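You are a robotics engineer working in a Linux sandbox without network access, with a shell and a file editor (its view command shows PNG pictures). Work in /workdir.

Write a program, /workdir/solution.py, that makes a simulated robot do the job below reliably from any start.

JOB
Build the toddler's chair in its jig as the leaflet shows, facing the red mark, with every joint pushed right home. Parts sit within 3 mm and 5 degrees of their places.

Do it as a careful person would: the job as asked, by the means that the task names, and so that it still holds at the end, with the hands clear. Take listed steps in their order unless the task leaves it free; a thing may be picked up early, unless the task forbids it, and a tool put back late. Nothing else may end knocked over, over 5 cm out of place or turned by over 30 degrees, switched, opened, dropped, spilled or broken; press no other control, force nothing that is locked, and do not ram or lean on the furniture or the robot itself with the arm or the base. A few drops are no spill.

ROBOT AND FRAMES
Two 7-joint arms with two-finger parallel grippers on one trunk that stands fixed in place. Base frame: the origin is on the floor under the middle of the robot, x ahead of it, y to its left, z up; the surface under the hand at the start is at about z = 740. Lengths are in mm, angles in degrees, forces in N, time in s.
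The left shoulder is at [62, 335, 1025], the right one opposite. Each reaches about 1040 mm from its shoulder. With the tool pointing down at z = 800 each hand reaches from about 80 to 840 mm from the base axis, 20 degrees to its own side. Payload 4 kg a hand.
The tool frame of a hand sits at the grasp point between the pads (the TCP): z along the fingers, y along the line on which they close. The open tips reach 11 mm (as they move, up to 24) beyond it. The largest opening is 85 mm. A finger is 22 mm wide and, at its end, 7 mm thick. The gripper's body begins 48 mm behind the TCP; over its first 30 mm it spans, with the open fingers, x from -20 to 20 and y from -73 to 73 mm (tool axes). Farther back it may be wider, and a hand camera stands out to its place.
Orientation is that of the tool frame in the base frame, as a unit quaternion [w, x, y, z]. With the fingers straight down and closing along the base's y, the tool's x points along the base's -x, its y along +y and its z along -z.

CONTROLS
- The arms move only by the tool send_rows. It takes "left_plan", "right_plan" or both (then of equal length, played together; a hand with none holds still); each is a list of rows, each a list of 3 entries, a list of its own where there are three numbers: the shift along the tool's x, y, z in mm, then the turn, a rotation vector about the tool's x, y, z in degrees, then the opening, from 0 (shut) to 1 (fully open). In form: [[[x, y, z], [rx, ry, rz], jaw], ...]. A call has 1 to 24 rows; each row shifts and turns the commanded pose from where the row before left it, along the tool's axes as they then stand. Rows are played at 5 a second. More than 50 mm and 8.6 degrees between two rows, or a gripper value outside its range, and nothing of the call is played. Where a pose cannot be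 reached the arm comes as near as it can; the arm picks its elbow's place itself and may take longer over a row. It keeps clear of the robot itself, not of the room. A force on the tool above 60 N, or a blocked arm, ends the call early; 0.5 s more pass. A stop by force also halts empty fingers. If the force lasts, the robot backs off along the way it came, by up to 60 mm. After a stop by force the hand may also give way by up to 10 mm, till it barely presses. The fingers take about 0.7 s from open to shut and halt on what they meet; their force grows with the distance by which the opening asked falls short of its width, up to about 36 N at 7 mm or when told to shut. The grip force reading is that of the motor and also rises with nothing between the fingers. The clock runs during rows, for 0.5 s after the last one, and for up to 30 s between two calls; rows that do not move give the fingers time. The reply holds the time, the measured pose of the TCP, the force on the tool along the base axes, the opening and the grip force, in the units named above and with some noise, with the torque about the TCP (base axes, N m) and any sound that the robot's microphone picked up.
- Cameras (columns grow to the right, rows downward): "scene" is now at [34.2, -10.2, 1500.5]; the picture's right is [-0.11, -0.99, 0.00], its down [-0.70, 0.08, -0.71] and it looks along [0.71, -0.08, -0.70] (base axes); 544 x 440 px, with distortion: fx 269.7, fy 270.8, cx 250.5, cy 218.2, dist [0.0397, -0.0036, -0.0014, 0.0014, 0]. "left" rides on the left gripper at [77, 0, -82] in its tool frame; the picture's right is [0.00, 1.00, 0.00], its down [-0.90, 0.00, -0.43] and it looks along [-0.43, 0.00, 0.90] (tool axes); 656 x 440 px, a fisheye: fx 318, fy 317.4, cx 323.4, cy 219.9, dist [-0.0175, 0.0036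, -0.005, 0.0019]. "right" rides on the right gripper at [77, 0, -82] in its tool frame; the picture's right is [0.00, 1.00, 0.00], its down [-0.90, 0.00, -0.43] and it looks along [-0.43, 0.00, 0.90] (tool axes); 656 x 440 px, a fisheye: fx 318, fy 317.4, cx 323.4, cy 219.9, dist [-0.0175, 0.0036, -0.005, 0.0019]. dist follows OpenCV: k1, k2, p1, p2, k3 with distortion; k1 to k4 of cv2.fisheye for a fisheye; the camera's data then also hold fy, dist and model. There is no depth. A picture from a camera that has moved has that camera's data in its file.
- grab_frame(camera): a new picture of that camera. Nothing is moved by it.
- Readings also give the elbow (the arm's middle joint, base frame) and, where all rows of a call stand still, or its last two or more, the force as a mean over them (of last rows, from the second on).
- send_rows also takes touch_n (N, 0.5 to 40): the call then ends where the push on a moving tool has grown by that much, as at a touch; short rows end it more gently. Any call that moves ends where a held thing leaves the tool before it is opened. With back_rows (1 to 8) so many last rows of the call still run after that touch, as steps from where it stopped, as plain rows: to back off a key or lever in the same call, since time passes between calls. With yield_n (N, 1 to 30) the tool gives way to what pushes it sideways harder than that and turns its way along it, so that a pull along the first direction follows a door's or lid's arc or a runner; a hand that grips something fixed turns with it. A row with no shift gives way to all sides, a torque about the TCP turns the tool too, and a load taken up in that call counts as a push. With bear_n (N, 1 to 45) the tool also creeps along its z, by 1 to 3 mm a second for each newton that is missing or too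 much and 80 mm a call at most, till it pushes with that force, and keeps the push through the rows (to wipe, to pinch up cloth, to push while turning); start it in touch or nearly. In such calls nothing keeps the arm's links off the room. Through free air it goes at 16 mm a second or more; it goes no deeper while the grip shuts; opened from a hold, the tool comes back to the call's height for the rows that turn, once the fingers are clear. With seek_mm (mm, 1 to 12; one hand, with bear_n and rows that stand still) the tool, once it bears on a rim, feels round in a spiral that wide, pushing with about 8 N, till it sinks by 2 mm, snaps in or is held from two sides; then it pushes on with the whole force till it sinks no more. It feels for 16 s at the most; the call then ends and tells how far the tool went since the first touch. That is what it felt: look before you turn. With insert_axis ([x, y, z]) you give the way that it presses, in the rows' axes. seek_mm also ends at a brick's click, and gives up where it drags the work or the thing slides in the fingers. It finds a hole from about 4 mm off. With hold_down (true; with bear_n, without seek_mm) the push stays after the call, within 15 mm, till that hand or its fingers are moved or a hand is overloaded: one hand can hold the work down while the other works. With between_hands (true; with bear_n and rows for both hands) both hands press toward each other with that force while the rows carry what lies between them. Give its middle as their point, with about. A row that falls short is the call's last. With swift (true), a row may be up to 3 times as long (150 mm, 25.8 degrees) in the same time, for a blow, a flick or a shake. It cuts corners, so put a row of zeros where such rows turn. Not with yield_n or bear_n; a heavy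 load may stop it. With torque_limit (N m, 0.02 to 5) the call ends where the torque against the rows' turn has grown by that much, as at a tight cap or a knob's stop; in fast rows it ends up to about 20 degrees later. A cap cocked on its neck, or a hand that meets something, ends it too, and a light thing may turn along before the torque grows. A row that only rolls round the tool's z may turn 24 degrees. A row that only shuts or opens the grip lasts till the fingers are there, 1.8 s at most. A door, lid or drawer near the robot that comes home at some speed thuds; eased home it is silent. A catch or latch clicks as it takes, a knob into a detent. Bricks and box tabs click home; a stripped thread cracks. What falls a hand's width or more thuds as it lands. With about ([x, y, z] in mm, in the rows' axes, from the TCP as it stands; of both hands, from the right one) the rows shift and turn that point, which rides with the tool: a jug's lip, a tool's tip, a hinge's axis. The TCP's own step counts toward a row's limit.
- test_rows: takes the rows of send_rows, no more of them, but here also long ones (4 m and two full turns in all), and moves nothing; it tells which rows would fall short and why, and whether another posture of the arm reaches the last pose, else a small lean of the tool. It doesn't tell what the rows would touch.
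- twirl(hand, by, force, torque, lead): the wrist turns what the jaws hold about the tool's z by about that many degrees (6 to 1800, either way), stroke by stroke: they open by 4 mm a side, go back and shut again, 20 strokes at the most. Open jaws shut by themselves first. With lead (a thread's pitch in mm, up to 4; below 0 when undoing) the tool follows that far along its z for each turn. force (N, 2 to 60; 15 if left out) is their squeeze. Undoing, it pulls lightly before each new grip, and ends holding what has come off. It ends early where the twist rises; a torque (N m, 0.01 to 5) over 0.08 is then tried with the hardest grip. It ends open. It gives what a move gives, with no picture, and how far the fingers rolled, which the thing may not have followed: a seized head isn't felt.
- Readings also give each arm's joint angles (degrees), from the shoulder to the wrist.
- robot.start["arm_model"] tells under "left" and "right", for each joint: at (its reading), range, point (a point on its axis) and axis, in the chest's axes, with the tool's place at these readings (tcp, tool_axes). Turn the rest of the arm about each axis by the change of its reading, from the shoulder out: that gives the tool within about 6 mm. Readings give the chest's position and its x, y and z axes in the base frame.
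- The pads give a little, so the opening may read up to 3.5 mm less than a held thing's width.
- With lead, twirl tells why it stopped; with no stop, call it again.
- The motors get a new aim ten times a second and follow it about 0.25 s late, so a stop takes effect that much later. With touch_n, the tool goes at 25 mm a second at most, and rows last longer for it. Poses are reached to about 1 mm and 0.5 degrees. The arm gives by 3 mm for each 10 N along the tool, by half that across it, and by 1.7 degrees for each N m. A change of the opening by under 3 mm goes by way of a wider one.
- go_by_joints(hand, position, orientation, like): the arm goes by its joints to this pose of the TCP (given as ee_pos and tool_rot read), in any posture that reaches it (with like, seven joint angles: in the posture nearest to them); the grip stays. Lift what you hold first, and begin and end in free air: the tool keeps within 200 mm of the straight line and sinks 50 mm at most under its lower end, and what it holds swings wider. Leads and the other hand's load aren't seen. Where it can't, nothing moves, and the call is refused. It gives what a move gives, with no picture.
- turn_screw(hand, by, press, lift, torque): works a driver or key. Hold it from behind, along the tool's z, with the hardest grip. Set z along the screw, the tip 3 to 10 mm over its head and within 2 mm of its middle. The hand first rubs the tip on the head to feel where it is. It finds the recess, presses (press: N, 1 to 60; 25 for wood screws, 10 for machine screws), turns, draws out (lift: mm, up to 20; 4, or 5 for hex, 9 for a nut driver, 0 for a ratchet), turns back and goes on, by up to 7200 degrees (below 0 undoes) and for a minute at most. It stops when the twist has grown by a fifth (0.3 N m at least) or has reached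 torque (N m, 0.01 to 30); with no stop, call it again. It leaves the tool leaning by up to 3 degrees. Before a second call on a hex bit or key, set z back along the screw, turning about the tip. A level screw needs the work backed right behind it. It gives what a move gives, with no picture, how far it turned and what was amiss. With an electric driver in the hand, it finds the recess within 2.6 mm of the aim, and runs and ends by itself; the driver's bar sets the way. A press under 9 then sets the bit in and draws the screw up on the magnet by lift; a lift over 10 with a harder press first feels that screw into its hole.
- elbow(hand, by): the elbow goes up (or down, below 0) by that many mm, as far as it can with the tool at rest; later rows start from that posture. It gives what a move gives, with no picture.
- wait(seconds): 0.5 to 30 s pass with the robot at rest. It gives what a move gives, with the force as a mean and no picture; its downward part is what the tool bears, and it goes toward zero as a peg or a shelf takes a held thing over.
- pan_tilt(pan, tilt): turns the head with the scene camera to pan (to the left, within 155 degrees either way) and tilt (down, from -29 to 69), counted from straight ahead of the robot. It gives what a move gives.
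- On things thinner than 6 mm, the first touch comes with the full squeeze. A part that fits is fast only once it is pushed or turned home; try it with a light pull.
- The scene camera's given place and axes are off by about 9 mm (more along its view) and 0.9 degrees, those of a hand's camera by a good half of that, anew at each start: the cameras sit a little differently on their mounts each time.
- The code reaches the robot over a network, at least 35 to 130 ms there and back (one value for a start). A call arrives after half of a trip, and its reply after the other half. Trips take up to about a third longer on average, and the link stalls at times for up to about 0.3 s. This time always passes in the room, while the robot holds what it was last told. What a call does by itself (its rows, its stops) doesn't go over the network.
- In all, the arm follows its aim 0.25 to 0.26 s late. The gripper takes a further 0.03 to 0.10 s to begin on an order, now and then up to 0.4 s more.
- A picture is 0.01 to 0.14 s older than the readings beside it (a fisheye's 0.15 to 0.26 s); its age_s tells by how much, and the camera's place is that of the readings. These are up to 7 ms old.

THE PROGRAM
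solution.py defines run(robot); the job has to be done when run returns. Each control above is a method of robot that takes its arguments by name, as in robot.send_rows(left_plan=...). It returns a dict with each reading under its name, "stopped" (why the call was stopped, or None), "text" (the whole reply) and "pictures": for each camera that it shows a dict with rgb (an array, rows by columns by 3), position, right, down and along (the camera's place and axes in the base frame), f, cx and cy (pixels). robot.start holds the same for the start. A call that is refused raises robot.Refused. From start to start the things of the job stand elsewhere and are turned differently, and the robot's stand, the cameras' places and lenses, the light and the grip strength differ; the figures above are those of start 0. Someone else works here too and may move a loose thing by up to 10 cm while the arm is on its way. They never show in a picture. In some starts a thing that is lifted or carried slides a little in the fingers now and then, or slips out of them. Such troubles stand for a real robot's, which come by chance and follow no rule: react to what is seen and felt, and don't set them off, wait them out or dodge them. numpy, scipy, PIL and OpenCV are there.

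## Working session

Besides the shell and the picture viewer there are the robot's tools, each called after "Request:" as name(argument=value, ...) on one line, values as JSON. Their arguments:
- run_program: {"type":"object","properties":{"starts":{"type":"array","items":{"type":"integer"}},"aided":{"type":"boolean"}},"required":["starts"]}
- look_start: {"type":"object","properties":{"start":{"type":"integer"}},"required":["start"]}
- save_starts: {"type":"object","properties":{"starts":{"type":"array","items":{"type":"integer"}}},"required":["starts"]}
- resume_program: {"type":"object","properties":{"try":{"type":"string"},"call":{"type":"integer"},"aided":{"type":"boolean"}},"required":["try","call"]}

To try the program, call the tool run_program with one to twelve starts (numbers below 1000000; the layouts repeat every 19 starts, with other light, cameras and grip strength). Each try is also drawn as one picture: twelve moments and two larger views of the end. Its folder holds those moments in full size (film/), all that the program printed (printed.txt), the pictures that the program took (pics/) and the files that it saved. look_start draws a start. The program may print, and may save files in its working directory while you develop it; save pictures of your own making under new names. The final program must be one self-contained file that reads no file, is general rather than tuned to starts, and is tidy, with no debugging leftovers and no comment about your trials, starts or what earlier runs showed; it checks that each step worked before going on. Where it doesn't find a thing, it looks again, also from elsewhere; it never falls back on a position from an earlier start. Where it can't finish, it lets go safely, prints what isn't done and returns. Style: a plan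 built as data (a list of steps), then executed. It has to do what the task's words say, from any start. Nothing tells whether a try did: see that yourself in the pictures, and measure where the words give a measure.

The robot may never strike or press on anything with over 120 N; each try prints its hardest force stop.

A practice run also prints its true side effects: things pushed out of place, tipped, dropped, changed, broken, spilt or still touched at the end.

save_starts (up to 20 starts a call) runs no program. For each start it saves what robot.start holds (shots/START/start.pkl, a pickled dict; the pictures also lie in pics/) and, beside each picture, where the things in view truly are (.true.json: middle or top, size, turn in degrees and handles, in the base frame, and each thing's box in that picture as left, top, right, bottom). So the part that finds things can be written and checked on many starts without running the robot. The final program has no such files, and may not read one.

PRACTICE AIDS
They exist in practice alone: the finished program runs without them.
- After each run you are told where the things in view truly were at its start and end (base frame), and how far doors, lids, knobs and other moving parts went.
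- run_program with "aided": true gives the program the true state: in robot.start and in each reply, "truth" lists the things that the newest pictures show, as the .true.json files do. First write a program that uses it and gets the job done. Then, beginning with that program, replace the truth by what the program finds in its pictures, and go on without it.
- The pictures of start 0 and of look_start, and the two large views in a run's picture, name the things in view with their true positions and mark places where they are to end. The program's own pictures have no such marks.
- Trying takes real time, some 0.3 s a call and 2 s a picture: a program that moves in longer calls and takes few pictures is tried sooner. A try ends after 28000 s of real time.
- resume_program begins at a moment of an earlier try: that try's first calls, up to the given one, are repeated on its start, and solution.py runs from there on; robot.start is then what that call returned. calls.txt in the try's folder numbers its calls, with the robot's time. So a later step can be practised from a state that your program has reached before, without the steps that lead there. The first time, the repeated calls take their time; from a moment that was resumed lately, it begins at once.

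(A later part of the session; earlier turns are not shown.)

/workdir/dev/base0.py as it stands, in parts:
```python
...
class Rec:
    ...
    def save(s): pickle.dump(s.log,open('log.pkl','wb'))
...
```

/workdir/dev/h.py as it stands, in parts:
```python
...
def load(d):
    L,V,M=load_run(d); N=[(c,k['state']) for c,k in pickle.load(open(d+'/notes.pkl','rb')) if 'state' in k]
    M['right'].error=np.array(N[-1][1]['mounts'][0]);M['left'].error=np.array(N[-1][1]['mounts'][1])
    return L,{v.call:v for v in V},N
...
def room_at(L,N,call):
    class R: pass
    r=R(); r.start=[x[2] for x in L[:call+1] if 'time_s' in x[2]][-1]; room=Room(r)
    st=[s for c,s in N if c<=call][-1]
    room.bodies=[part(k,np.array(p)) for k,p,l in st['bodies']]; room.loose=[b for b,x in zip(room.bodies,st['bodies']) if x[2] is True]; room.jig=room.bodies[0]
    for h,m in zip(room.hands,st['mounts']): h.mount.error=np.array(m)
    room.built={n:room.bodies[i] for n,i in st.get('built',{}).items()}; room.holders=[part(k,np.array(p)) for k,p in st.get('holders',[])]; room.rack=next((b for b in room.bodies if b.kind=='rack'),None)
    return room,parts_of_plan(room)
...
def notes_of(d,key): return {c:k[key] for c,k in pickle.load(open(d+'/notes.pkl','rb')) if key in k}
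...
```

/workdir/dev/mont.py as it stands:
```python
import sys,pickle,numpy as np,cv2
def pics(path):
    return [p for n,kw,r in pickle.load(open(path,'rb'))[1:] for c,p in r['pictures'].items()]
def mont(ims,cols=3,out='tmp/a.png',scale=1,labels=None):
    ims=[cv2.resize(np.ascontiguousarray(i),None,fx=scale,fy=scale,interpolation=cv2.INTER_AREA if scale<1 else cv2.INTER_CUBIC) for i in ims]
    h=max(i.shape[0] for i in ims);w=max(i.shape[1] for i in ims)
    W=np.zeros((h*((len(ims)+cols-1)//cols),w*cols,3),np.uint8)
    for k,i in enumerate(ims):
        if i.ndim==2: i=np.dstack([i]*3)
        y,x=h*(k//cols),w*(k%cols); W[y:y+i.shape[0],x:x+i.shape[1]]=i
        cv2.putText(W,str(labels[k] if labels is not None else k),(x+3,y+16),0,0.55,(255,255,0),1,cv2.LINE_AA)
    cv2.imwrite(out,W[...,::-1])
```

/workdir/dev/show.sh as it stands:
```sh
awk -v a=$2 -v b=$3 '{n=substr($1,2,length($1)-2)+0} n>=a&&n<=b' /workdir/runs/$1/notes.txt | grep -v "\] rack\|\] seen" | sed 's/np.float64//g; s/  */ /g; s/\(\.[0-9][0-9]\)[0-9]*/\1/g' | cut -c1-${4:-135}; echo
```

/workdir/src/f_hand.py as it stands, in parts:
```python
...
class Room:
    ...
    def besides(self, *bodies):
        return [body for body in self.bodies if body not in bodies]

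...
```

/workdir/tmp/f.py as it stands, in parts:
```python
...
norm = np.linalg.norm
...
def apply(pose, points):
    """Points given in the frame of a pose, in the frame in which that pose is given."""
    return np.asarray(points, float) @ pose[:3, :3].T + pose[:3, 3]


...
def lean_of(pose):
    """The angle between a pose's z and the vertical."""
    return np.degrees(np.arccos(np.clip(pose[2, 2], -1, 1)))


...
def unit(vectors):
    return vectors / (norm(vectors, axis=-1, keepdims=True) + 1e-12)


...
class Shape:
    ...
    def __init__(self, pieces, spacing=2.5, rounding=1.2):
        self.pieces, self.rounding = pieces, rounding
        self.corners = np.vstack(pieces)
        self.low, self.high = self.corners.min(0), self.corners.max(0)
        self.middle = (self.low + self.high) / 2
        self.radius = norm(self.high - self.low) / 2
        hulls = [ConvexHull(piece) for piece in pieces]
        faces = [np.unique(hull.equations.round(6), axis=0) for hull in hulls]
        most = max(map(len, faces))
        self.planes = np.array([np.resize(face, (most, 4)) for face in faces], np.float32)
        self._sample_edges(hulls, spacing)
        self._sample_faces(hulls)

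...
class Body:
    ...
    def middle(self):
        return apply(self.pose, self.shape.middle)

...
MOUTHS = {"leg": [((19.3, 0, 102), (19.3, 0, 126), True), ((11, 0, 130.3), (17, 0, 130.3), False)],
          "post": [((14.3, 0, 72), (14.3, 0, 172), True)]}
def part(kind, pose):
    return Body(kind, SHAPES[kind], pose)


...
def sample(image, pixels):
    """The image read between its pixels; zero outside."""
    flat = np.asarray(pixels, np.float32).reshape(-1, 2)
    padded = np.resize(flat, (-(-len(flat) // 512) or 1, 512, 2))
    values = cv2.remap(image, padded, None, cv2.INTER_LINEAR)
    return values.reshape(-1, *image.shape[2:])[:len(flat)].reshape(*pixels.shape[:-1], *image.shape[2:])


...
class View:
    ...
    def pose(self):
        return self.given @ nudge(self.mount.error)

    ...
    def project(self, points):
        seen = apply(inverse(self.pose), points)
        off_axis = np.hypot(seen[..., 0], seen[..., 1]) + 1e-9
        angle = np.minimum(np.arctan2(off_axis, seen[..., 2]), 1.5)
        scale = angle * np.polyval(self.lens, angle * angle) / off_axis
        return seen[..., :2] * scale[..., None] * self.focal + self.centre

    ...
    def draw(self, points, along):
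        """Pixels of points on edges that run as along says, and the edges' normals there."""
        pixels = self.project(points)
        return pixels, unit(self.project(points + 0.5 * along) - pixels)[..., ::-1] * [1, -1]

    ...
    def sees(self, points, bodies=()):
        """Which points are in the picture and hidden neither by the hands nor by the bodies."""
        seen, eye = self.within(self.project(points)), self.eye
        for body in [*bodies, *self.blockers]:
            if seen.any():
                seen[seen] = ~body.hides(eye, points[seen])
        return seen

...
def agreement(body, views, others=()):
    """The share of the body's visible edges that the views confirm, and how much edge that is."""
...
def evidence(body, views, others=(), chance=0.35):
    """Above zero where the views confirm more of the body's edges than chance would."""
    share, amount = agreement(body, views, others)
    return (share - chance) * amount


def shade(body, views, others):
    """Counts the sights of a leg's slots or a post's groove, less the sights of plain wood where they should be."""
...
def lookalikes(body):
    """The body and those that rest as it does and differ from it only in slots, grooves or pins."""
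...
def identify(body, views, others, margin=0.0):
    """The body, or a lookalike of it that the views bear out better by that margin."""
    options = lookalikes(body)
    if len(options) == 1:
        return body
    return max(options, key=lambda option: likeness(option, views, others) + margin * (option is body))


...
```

```bash
cd /workdir; sed 's/np.float64//g; s/  */ /g; s/\(\.[0-9][0-9]\)[0-9]*/\1/g' runs/037_start60/notes.txt | cut -c1-140 | grep -v "\] seen" | head -135; tail -1 runs/037_start60/notes.txt
```

```text
[0] == search board [719.5 5.4 895. ]
[12] rack stand [-0.1 0.1 0. 0. -0. 0.2] [0.7, 1035.06] 361 357
[12] rack rack [-0.2 -0.1 -0. 0. -0. 0. ] [0.63, 2046.95] 579 571
[12] FOUND board [719.4 5.9 895.9] [-0.1 0.5 0.9] lean 0 [0.69, 1205.77] true [ 0.6 -0.9 0.1] tilt 0
[12] == offer [ 790. -430.1 844.5] r s30/26 r0,0 g0 e43
[21] offer [ 573.6 -266. 1068.6] l s54/45 r0,0 g6 e0
[28] held 28.0 [-1. 0. -0. 0.1 0.3 0. ] [0.71, 0.72, 0.72, 0.72, 0.72] true [ 0.3 0.2 -0.1] tilt 15
[32] taken True 28.2 [-0.2 0.4 0.3 0.1 -0.3 -0. ] [ 0.4 0.6 -0.2]
[38] TROUBLE left post: the post slipped out of the fingers 
[38] == search post [ 584. -218.7 815.2]
[52] rack stand [ 0.3 0.1 0. 0. -0. 0.1] [0.77, 776.3] 323 321
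[52] rack rack [ 0.3 0.1 0. 0. -0. -0.1] [0.76, 1678.08] 691 666
[52] FOUND post [ 556.6 -238.5 754. ] [-27.4 -19.8 -61.2] lean 90 [0.79, 680.49] true [-0.6 -0.5 -0. ] tilt 90
[52] == left post [ 556.6 -238.5 754. ] l s8/83 r0,0 g0 e0
[56] DOUBT post 90 0
[62] DOUBT post 270 1
[67] DOUBT post 90 1
[70] DOUBT post 270 1
[86] held 27.8 [ 0.3 -2. -1.2 -0.7 -0.1 0. ] [0.73, 0.79, 0.8, 0.8] true [-0.2 0.4 -1.2] tilt 1
[90] held 27.8 [ 0.4 -2.3 -1.4 -0.9 -0.2 -0. ] [0.69, 0.69, 0.69, 0.69, 0.69] true [-0.2 0.4 -0.1] tilt 1
[91] aside [-6.9 0.6 0. ]
[98] in True [-0.4 -0.1 0.8 -0.5 -0.2 -0.1] 0.0 (0, 0)
[104] placed [-0.2 -0.1 0.3 0. -0. -0. ] [0.73, 0.72] true [-0.1 0.7 -0.1] tilt 0
[104] == drag [854.9 99.3 788.5] l s40/40 r0,0[ 0. 100. 0.]
[115] == search post [855.3 99. 788.6]
[132] rack stand [ 0.8 -0.5 0. 0. -0. 0.2] [0.75, 335.62] 136 128
[132] rack rack [-0.2 -0.1 0. 0. -0. 0. ] [0.64, 1921.01] 560 539
[132] FOUND post [857.4 98.4 783. ] [ 2.1 -0.6 -5.6] lean 67 [0.65, 551.44] true [-0.4 -0.4 -0. ] tilt 67
[132] == drag [857.4 98.4 783. ] l s40/40 r0,0[ 0. 50. 0.]
[143] DOUBT post 0 1
[157] == search post [857.2 97.8 782.9]
[174] rack stand [ 0.8 -0.6 0. 0. -0. 0.2] [0.76, 330.23] 137 127
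[174] rack rack [ 0.1 -0. -0. 0. -0. 0. ] [0.65, 1931.74] 574 574
[174] FOUND post [859.3 98.3 778.5] [ 2.1 0.6 -4.4] lean 70 [0.7, 540.03] true [-0.3 -1.3 -0.5] tilt 70
[174] == drag [859.3 98.3 778.5] l s55/55 r0,0[ 8.7 49.2 0. ]
[192] DOUBT post 0 1
[198] DOUBT post 180 1
[202] DOUBT post 0 1
[216] == search post [863.9 122.3 778.4]
[233] rack stand [ 0.9 -0.5 0. 0. -0. 0. ] [0.75, 273.62] 110 101
[233] rack rack [ 0.1 -0. -0. 0. -0. -0. ] [0.64, 1848.54] 527 528
[233] FOUND post [862.3 102.3 769.9] [ -1.6 -20. -8.5] lean 78 [0.74, 632.69] true [-0.3 -1.3 0.1] tilt 78
[233] == offer [862.3 102.3 769.9] l s61/86 r0,0 g10 e-29
[244] offer [589.5 316.6 893.1] r s43/15 r0,0 g0 e0
[251] held 28.1 [-0.3 0.6 0.5 0.7 -0. 0. ] [0.66, 0.66, 0.68, 0.68, 0.72] true [-0. -1. 0.2] tilt 30
[255] taken True 28.4 [-0.4 0. 0.4 0.1 -0. -0.3] [-0.3 0.4 0.3]
[266] held 28.2 [-0.4 0.2 1.2 -0.1 0.1 -0. ] [0.56, 0.58, 0.65, 0.65] true [-0.9 -0. -0.6] tilt 0
[267] aside [-4.6 0.6 0. ]
[274] in True [ 0.2 -0.3 1.2 0.1 -0.4 -0. ] 0.0 (0, 0)
[280] placed [ 6.7 -4.3 -2.8 -1.1 -2.4 0.8] [0.52, 0.58] true [-0.2 -0.3 -0.1] tilt 0
[284] placed [-0. 0.5 -0. -0. -0. -0.2] [0.62, 0.59] true [-0.2 -0.3 -0.1] tilt 0
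[284] == shove [ 865.5 -221.1 752. ] r s25/25 r0,0[-216.4 -39.6 -0. ]
[287] rack rack [-0.5 -0.4 -0. -0. 0. 0. ] [0.76, 1060.08] 431 253
[291] slid [-216.4 -39.6 -0. ] [-0.8 0.4 -0.2 0.1 -0. -0.1] [ 1.1 -0.2 0.7]
[295] rack rack [ 5.7 2.9 0. -0. -0. -0.2] [0.58, 1047.12] 239 -88
[295] == lowest slat [ 697.8 -250.4 767.3] r s45/45 r0,0 g1 e70
[308] held 8.0 [ 0. -0. -3.1 -0.1 -0. 0.2] [0.72, 0.69, 0.71, 0.72] 
[323] in True [ 0. -0.9 70.1 0.5 -0.1 0.2] 69.5 (0, 0)
[329] placed [ 4. 1.8 11.5 10.4 -1.9 -2.8] [0.3, 0.53] 
[333] placed [ 5.1 3.8 13.5 12. -4.2 -3. ] [0.21, 0.49] 
[337] placed [ 4.9 2.6 12.7 9.5 -3.9 -3.2] [0.2, 0.42] 
[340] pushed 30 [ -0.4 -0.1 -14.4]
[346] placed [ 0.8 0.4 -6.2 5. 7.7 -0.4] [0.23, 0.33] 
[350] placed [ 3.4 2.1 -4.5 11.3 0.5 -1.5] [0.25, 0.34] 
[354] placed [ 7.2 6.1 -6.4 9.9 -5.3 -1.9] [0.25, 0.49] 
[357] pushed 30 [ -0.7 -0.1 -12.5]
[363] placed [ 5.5 -2.7 -3.3 -0.5 -2.3 -2.4] [0.23, 0.29] 
[367] placed [ 6.4 1.9 -6.2 7. -3.5 -2.9] [0.25, 0.39] 
[371] placed [ 7. 3.4 -6.7 6.9 -4.2 -3. ] [0.25, 0.45] 
[374] pushed 30 [ -0.8 -1.9 -14.3]
[380] placed [ 6.1 -0.4 -3.6 1.5 -3.1 -2.4] [0.24, 0.33] 
[384] placed [ 6.4 2.6 -7. 7.4 -3.1 -2.7] [0.23, 0.39] 
[388] placed [ 7. 3.3 -7.3 7. -4.2 -2.8] [0.23, 0.45] 
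[388] TROUBLE lowest slat: the slat does not sit right 
[388] == shove [ 654.3 -258.3 752. ] r s35/35 r0,0[-39.4 -7. -0. ]
[392] rack rack [ 0.7 0.1 0. -0. 0. 0.1] [0.66, 972.49] 301 144
[396] slid [-39.4 -7. -0. ] [-2. -0.2 0.5 0.1 -0. -0.1] [1.1 0.6 1.9]
[400] rack rack [ 5.4 0.4 0. -0. 0. -0.1] [0.49, 985.35] 141 -179
[400] == shove [ 621. -264.8 752. ] r s35/35 r0,0[-39.4 -7. -0. ]
[404] rack rack [ 0. 0.3 -0. -0. 0. -0.1] [0.6, 826.14] 209 197
[408] slid [-39.4 -7. -0. ] [-1.6 0.3 0.8 0.1 -0.3 0.1] [1.5 0.8 1.5]
[412] rack rack [ 4.8 1.5 0. -0. 0. 0.1] [0.67, 677.74] 214 -110
[412] == shove [ 586.4 -270.1 752. ] r s35/35 r0,0[-39.4 -7.1 -0. ]
[416] rack rack [ 0. -0.2 0. -0. 0. 0. ] [0.61, 824.87] 217 214
[420] slid [-39.4 -7.1 -0. ] [-3.4 -0.6 0.9 0.2 0.1 0. ] [1.5 1.1 2. ]
[424] rack rack [ 3.6 0.4 -0. -0. 0. -0.2] [0.65, 679.82] 205 -93
[424] == shove [ 550.7 -277. 752. ] r s15/15 r0,0[-39.4 -6.9 0. ]
[428] rack rack [-0.3 -0.3 0. -0. 0. 0.1] [0.56, 925.34] 193 163
[432] slid [-39.4 -6.9 0. ] [-3.7 0. 0.4 0.2 -0.1 0.2] [1.1 0.2 1.4]
[436] rack rack [ 2.1 0.2 0. -0. 0. 0.1] [0.56, 922.43] 197 -124
[436] == shove [ 513.1 -283.9 752. ] r s15/15 r0,0[-39.4 -7.1 0. ]
[440] rack rack [ 0.1 -0.1 0. 0. 0. 0.1] [0.54, 925.28] 180 175
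[444] slid [-39.4 -7.1 0. ] [-2.3 -1.6 0.6 0.3 -0.3 0.1] [0.1 0.4 0.9]
[448] rack rack [ 3. -0.2 0. 0. 0. 0.2] [0.55, 920.78] 189 -95
[448] == shove [ 476.8 -291.2 752. ] r s15/15 r0,0[-25.9 30.4 0. ]
[452] rack rack [ 0.5 0.2 0. -0. 0. -0.1] [0.57, 902.59] 196 137
[456] slid [-25.9 30.4 0. ] [-1.3 1.9 -0.7 0.1 0. 0.1] [1.2 0. 0.2]
[460] rack rack [ 14.8 -25.2 -0. -0. 0. 3.4] [0.58, 818.67] 190 -169
[460] == shove [ 466.2 -285.8 752. ] r s15/15 r0,0[-59.1 -80.7 0. ]
[464] rack rack [-0.1 -0.3 0. -0. 0. -0. ] [0.58, 905.55] 204 188
[468] slid [-59.1 -80.7 0. ] [-2.9 -3.1 -0.7 -0. 0.1 0. ] [-0.5 -0.4 0. ]
[472] rack rack [ 67.7 101.7 -0. 0. -0. -13.6] [0.14, 642.64] -132 -182
[472] == shove [ 466. -286.1 752. ] r s15/15 r0,0[-59.1 -80.7 0. ]
[476] rack rack [ 1.4 16.6 0. 0. -0. -13.5] [0.12, 900.85] -212 -243
[480] slid [-59.1 -80.7 0. ] [-2.5 -3.7 -0.4 0.3 -0.1 0.2] [0.5 0.4 0.6]
[484] rack rack [ 68. 103.3 -0. 0. -0. -13.7] [0.15, 634.12] -128 -180
[484] == shove [ 466. -286.1 752. ] r s15/15 r0,0[-59.1 -80.7 0. ]
[488] rack rack [ 1.6 16.4 0. 0. -0. -13.2] [0.12, 899.99] -205 -241
[492] slid [-59.1 -80.7 0. ] [-3.2 -2.4 0.8 0.1 -0.1 -0.1] [-0.1 0.8 0. ]
[496] rack rack [ 67.6 103.5 -0. 0. -0. -13.7] [0.15, 633.78] -128 -180
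[496] == shove [ 466. -286.1 752. ] r s15/15 r0,0[-59.1 -80.7 0. ]
[500] rack rack [ 1.5 16.5 0. 0. -0. -13.2] [0.12, 900.15] -208 -242
[504] slid [-59.1 -80.7 0. ] [-2.5 -3.5 -0.5 0. -0.1 0. ] [ 0.3 -0.2 -0.1]
[508] rack rack [ 67.6 103.4 -0. 0. -0. -13.6] [0.14, 632.97] -130 -184
[508] == shove [ 466. -286.1 752. ] r s15/15 r0,0[-59.1 -80.7 0. ]
[512] rack rack [ 1.3 16.3 0. 0. -0. -13.2] [0.12, 901.36] -206 -241
[516] slid [-59.1 -80.7 0. ] [-2.3 -3.4 0.3 -0.1 -0.2 0.1] [-0.2 0.3 0.1]
[520] rack rack [ 68.2 100.5 -0. 0. -0. -13.7] [0.14, 639.99] -132 -182
[520] == shove [ 466. -286.1 752. ] r s15/15 r0,0[-59.1 -80.7 0. ]
[524] rack rack [ 1.8 16.6 0. 0. -0. -13.1] [0.12, 899.43] -206 -242
[528] slid [-59.1 -80.7 0. ] [-2.9 -3.3 -0.1 0.1 -0.1 -0.1] [ 0.2 -0.8 0.4]
[532] rack rack [ 67.7 103.9 -0. 0. -0. -13.6] [0.15, 631.05] -127 -181
[532] == shove [ 466. -286.1 752. ] r s15/15 r0,0[-59.1 -80.7 0. ]
[536] rack rack [ 1.2 16.2 0. 0. -0. -13.4] [0.12, 901.57] -207 -244
[540] slid [-59.1 -80.7 0. ] [-3.2 -3.5 -0.1 0. -0.1 0. ] [-0.3 0.4 0.3]
[544] rack rack [ 67.5 104.5 -0. 0. -0. -13.5] [0.15, 629.46] -128 -182
[544] == shove [ 466. -286.1 752. ] r s15/15 r0,0[-59.1 -80.7 0. ]
[548] rack rack [ 1.4 16. 0. 0. 0. -13.4] [0.12, 901.3] -209 -244
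[552] slid [-59.1 -80.7 0. ] [-2.6 -2.9 0.6 0.2 -0.2 0.2] [0.2 0.4 0.5]
[556] rack rack [ 68. 100.8 -0. 0. -0. -13.6] [0.14, 637.43] -131 -179
[556] == shove [ 466. -286.1 752. ] r s15/15 r0,0[-59.1 -80.7 0. ]
[560] rack rack [ 1.7 16.5 0. 0. -0. -13.2] [0.12, 900.29] -204 -241
[564] slid [-59.1 -80.7 0. ] [-1.7 -3.9 0.4 -0.1 -0.2 0.1] [-0.7 0.8 0.6]
[568] rack rack [ 68. 100.3 -0. 0. -0. -13.6] [0.15, 640.34] -130 -179
[568] == shove [ 466. -286.1 752. ] r s15/15 r0,0[-59.1 -80.7 0. ]
real 2954 {'go_by_joints': 875, 'wait': 72, 'grab_frame': 165, 'send_rows': 419} cpu 1425 MB 1459
```

```bash
cd /workdir; export OMP_NUM_THREADS=1; ls runs/037_start60/pics | head -5; cat > dev/t56.py <<'E'
exec(open('dev/h.py').read())
d='runs/037_start60'; L,V,N=load(d); room,steps=room_at(L,N,52); H=notes_of(d,'held'); PL=notes_of(d,'placed')
b=min([b for b in room.loose if b.kind=='post'],key=lambda b:b.middle[0]); K=room.besides(b); I=[]; ks=[k for k in V if 40<=k<=104]
for k in ks:
    x=b if k<80 else part('post',H[90][2]) if k<95 else part('post',PL[104][1])
    print(k,[(np.round(o.pose[:3,0]).astype(int).tolist(),round(shade(o,[V[k]],K),1),round(evidence(o,[V[k]],K)/150,1)) for o in lookalikes(x)],round(agreement(x,[V[k]],K)[0],2))
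    px=V[k].project(apply(x.pose,x.shape.corners)); lo=np.maximum(px.min(0)-12,0).astype(int); hi=(px.max(0)+12).astype(int); im=V[k].rgb[lo[1]:hi[1],lo[0]:hi[0]]; s=min(380/im.shape[1],300/im.shape[0]); I.append(cv2.resize(im,None,fx=s,fy=s,interpolation=cv2.INTER_CUBIC))
mont(I,4,labels=ks)
E
python dev/t56.py | sed 's/np.float64//g; s/np.float32//g'
```

```text
1000_right.json
1000_right.png
1008_right.json
1008_right.png
1012_right.json
43 [([0, 0, -1], 0.0, (0.4)), ([0, -1, 0], 0.0, (0.4)), ([0, 0, 1], (-1.0), (0.3)), ([0, 1, 0], (0.0), (0.5))] 0.76
46 [([0, 0, -1], 0.0, (0.4)), ([0, -1, 0], 0.0, (0.4)), ([0, 0, 1], (-1.0), (0.4)), ([0, 1, 0], (-0.6), (0.3))] 0.73
49 [([0, 0, -1], 0.0, (0.4)), ([0, -1, 0], 0.0, (0.4)), ([0, 0, 1], (-1.0), (0.3)), ([0, 1, 0], 0.0, (0.4))] 0.8
52 [([0, 0, -1], 0.0, (0.6)), ([0, -1, 0], (-0.2), (0.6)), ([0, 0, 1], (-1.0), (0.5)), ([0, 1, 0], 0.0, (0.6))] 0.8
56 [([0, 0, -1], 0.0, (0.5)), ([0, -1, 0], 0.0, (0.5)), ([0, 0, 1], (-1.0), (0.3)), ([0, 1, 0], 0.0, (0.5))] 0.71
62 [([0, 0, -1], 0.0, (0.5)), ([0, -1, 0], 0.0, (0.5)), ([0, 0, 1], (-1.0), (0.4)), ([0, 1, 0], (-1.0), (0.4))] 0.66
67 [([0, 0, -1], 0.0, (0.8)), ([0, -1, 0], (-0.3), (0.8)), ([0, 0, 1], (-0.9), (0.6)), ([0, 1, 0], 0.0, (0.8))] 0.76
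70 [([0, 0, -1], 0.0, (0.4)), ([0, -1, 0], 0.0, (0.4)), ([0, 0, 1], (-1.0), (0.3)), ([0, 1, 0], (-1.0), (0.4))] 0.61
86 [([0, -1, 0], 0.0, (0.7)), ([1, 0, 0], 0.0, (0.7)), ([0, 1, 0], (-1.0), (0.3)), ([-1, 0, 0], 0.0, (0.7))] 0.79
89 [([0, -1, 0], (-1.0), (0.6)), ([1, 0, 0], 0.0, (0.7)), ([0, 1, 0], 0.0, (0.7)), ([-1, 0, 0], (-1.0), (0.6))] 0.6
104 [([0, -1, 0], 0.0, (0.1)), ([1, 0, 0], 0.0, (0.1)), ([0, 1, 0], (-0.9), (-0.0)), ([-1, 0, 0], 0.0, (0.1))] 0.41
```

View /workdir/tmp/a.png

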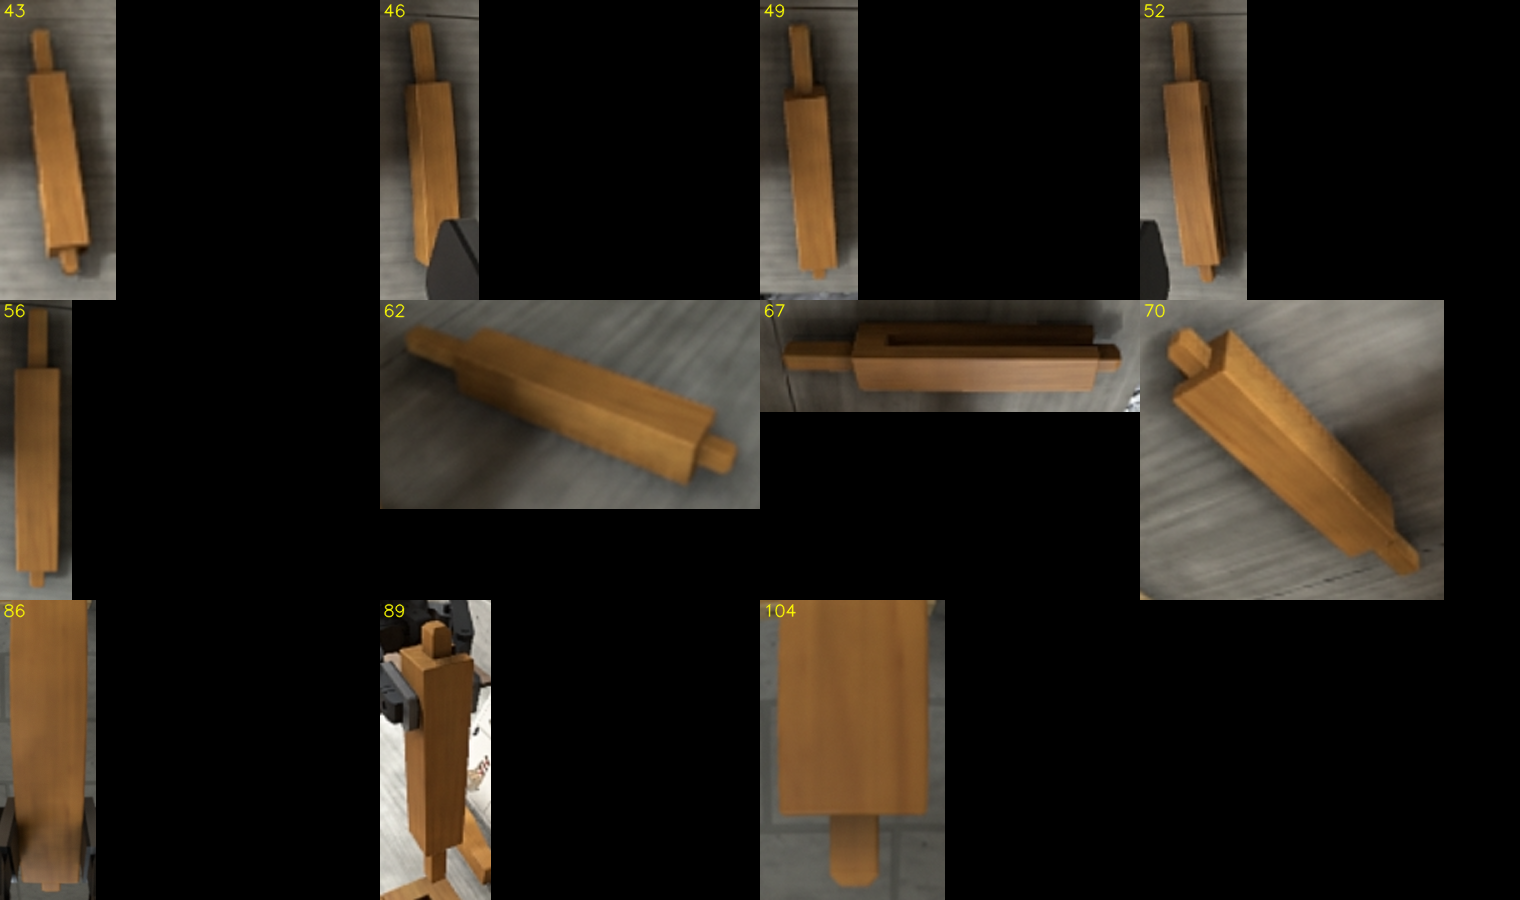

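```bash
cd /workdir; export OMP_NUM_THREADS=1; cat > dev/t57.py <<'E'
exec(open('dev/h.py').read())
R=[]
def dips(body,view,others):
    start,end,_=MOUTHS['post'][0]
    rows = apply(body.pose,np.linspace(start, end, 9)[:, None] + np.outer([-10.5,-8, -2.5, 0, 2.5,8, 10.5], [0, 1, 0]))
    rows = rows[view.sees(rows.reshape(-1, 3), [body, *others]).reshape(-1, 7).all(1)]
    if len(rows) > 2:
        pixels, normal = view.draw(rows, unit(rows[-1, 0] - rows[0, 0])); tone = sample(view.tone, pixels)[..., 0]
        size = min(abs((pixels[0, 6] - pixels[0, 0]) @ normal[0, 3]), 1.5 * norm(pixels[-1, 3] - pixels[0, 3]))
        return [size,*np.median(tone,0)]
for d in sorted(glob.glob('runs/03[136]_*')+glob.glob('runs/029*'))[int(sys.argv[1])::2]:
    L,V,N=load(d); lines=open(d+'/notes.txt').read().split('\n')
    cs=[N[0][0]]+[int(ln[1:ln.index(']')]) for ln in lines if 'FOUND post' in ln]
    for i,c in enumerate(cs):
        room,steps=room_at(L,N,c)
        ks=[k for k in V if k<=c][-(4 if i else 17):]+[k for k in V if c<k<c+22][:4*(i>0)]
        for b in room.loose:
            if b.kind=='post' and (i==0 or lean_of(b.pose)>30):
                K=room.besides(b); vs=[V[k] for k in ks if agreement(b,[V[k]],K)[0]>0.4]; b=identify(b,vs,K)
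                for v in vs:
                    for j,o in enumerate(lookalikes(b)):
                        if r:=dips(o,v,K): R.append([j==0,i>0,*r])
np.save(f'tmp/dips{sys.argv[1]}.npy',R)
E
(timeout 560 python dev/t57.py 0 &  timeout 560 python dev/t57.py 1; wait); python - <<'E'
import numpy as np; np.set_printoptions(precision=2,suppress=True,linewidth=150)
R=np.vstack([np.load(f'tmp/dips{i}.npy') for i in (0,1)]); R=R[R[:,2]>5]; T=R[:,3:]; lum=np.exp(T/1.5)-60
for name,X,sides in (('old',T,[0,6]),('8mm',T,[1,5]),('rel',1.5*np.log(lum+15),[0,6]),('rel8',1.5*np.log(lum+15),[1,5]),('best',1.5*np.log(lum+15),None)):
    side=X[:,sides].min(1) if sides else np.minimum(X[:,:2].max(1),X[:,5:].max(1)); dip=side-X[:,2:5].min(1)
    for g in (1,0):
        for l in (0,1): m=(R[:,0]==g)&(R[:,1]==l); print(name,'groove' if g else 'plain ',l,m.sum(),np.percentile(dip[m],[0,2,10,50,90,98,100]))
E
```

```text
old groove 0 99 [0.28 0.32 0.43 0.63 0.84 0.92 0.93]
old groove 1 36 [0.15 0.15 0.18 0.62 0.84 1.02 1.07]
old plain  0 234 [-0.24 -0.19 -0.11 -0.02  0.01  0.04  0.12]
old plain  1 43 [-0.14 -0.14 -0.09 -0.04 -0.    0.04  0.04]
8mm groove 0 99 [0.27 0.31 0.42 0.61 0.84 0.91 0.94]
8mm groove 1 36 [0.09 0.1  0.16 0.66 0.86 1.04 1.11]
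8mm plain  0 234 [-0.17 -0.09 -0.04 -0.01  0.01  0.03  0.04]
8mm plain  1 43 [-0.08 -0.08 -0.06 -0.02  0.02  0.03  0.03]
rel groove 0 99 [0.46 0.52 0.66 0.91 1.34 1.39 1.47]
rel groove 1 36 [0.24 0.3  0.37 1.25 1.53 1.73 1.75]
rel plain  0 234 [-0.34 -0.26 -0.16 -0.03  0.02  0.07  0.2 ]
rel plain  1 43 [-0.26 -0.24 -0.18 -0.05 -0.    0.05  0.07]
rel8 groove 0 99 [0.46 0.51 0.66 0.93 1.31 1.4  1.48]
rel8 groove 1 36 [0.18 0.22 0.32 1.29 1.59 1.75 1.8 ]
rel8 plain  0 234 [-0.25 -0.12 -0.06 -0.02  0.02  0.05  0.07]
rel8 plain  1 43 [-0.15 -0.14 -0.1  -0.03  0.02  0.04  0.06]
best groove 0 99 [0.46 0.52 0.67 0.93 1.34 1.4  1.48]
best groove 1 36 [0.26 0.31 0.37 1.29 1.59 1.75 1.8 ]
best plain  0 234 [-0.25 -0.12 -0.06 -0.01  0.02  0.07  0.2 ]
best plain  1 43 [-0.15 -0.14 -0.1  -0.03  0.02  0.05  0.07]
```

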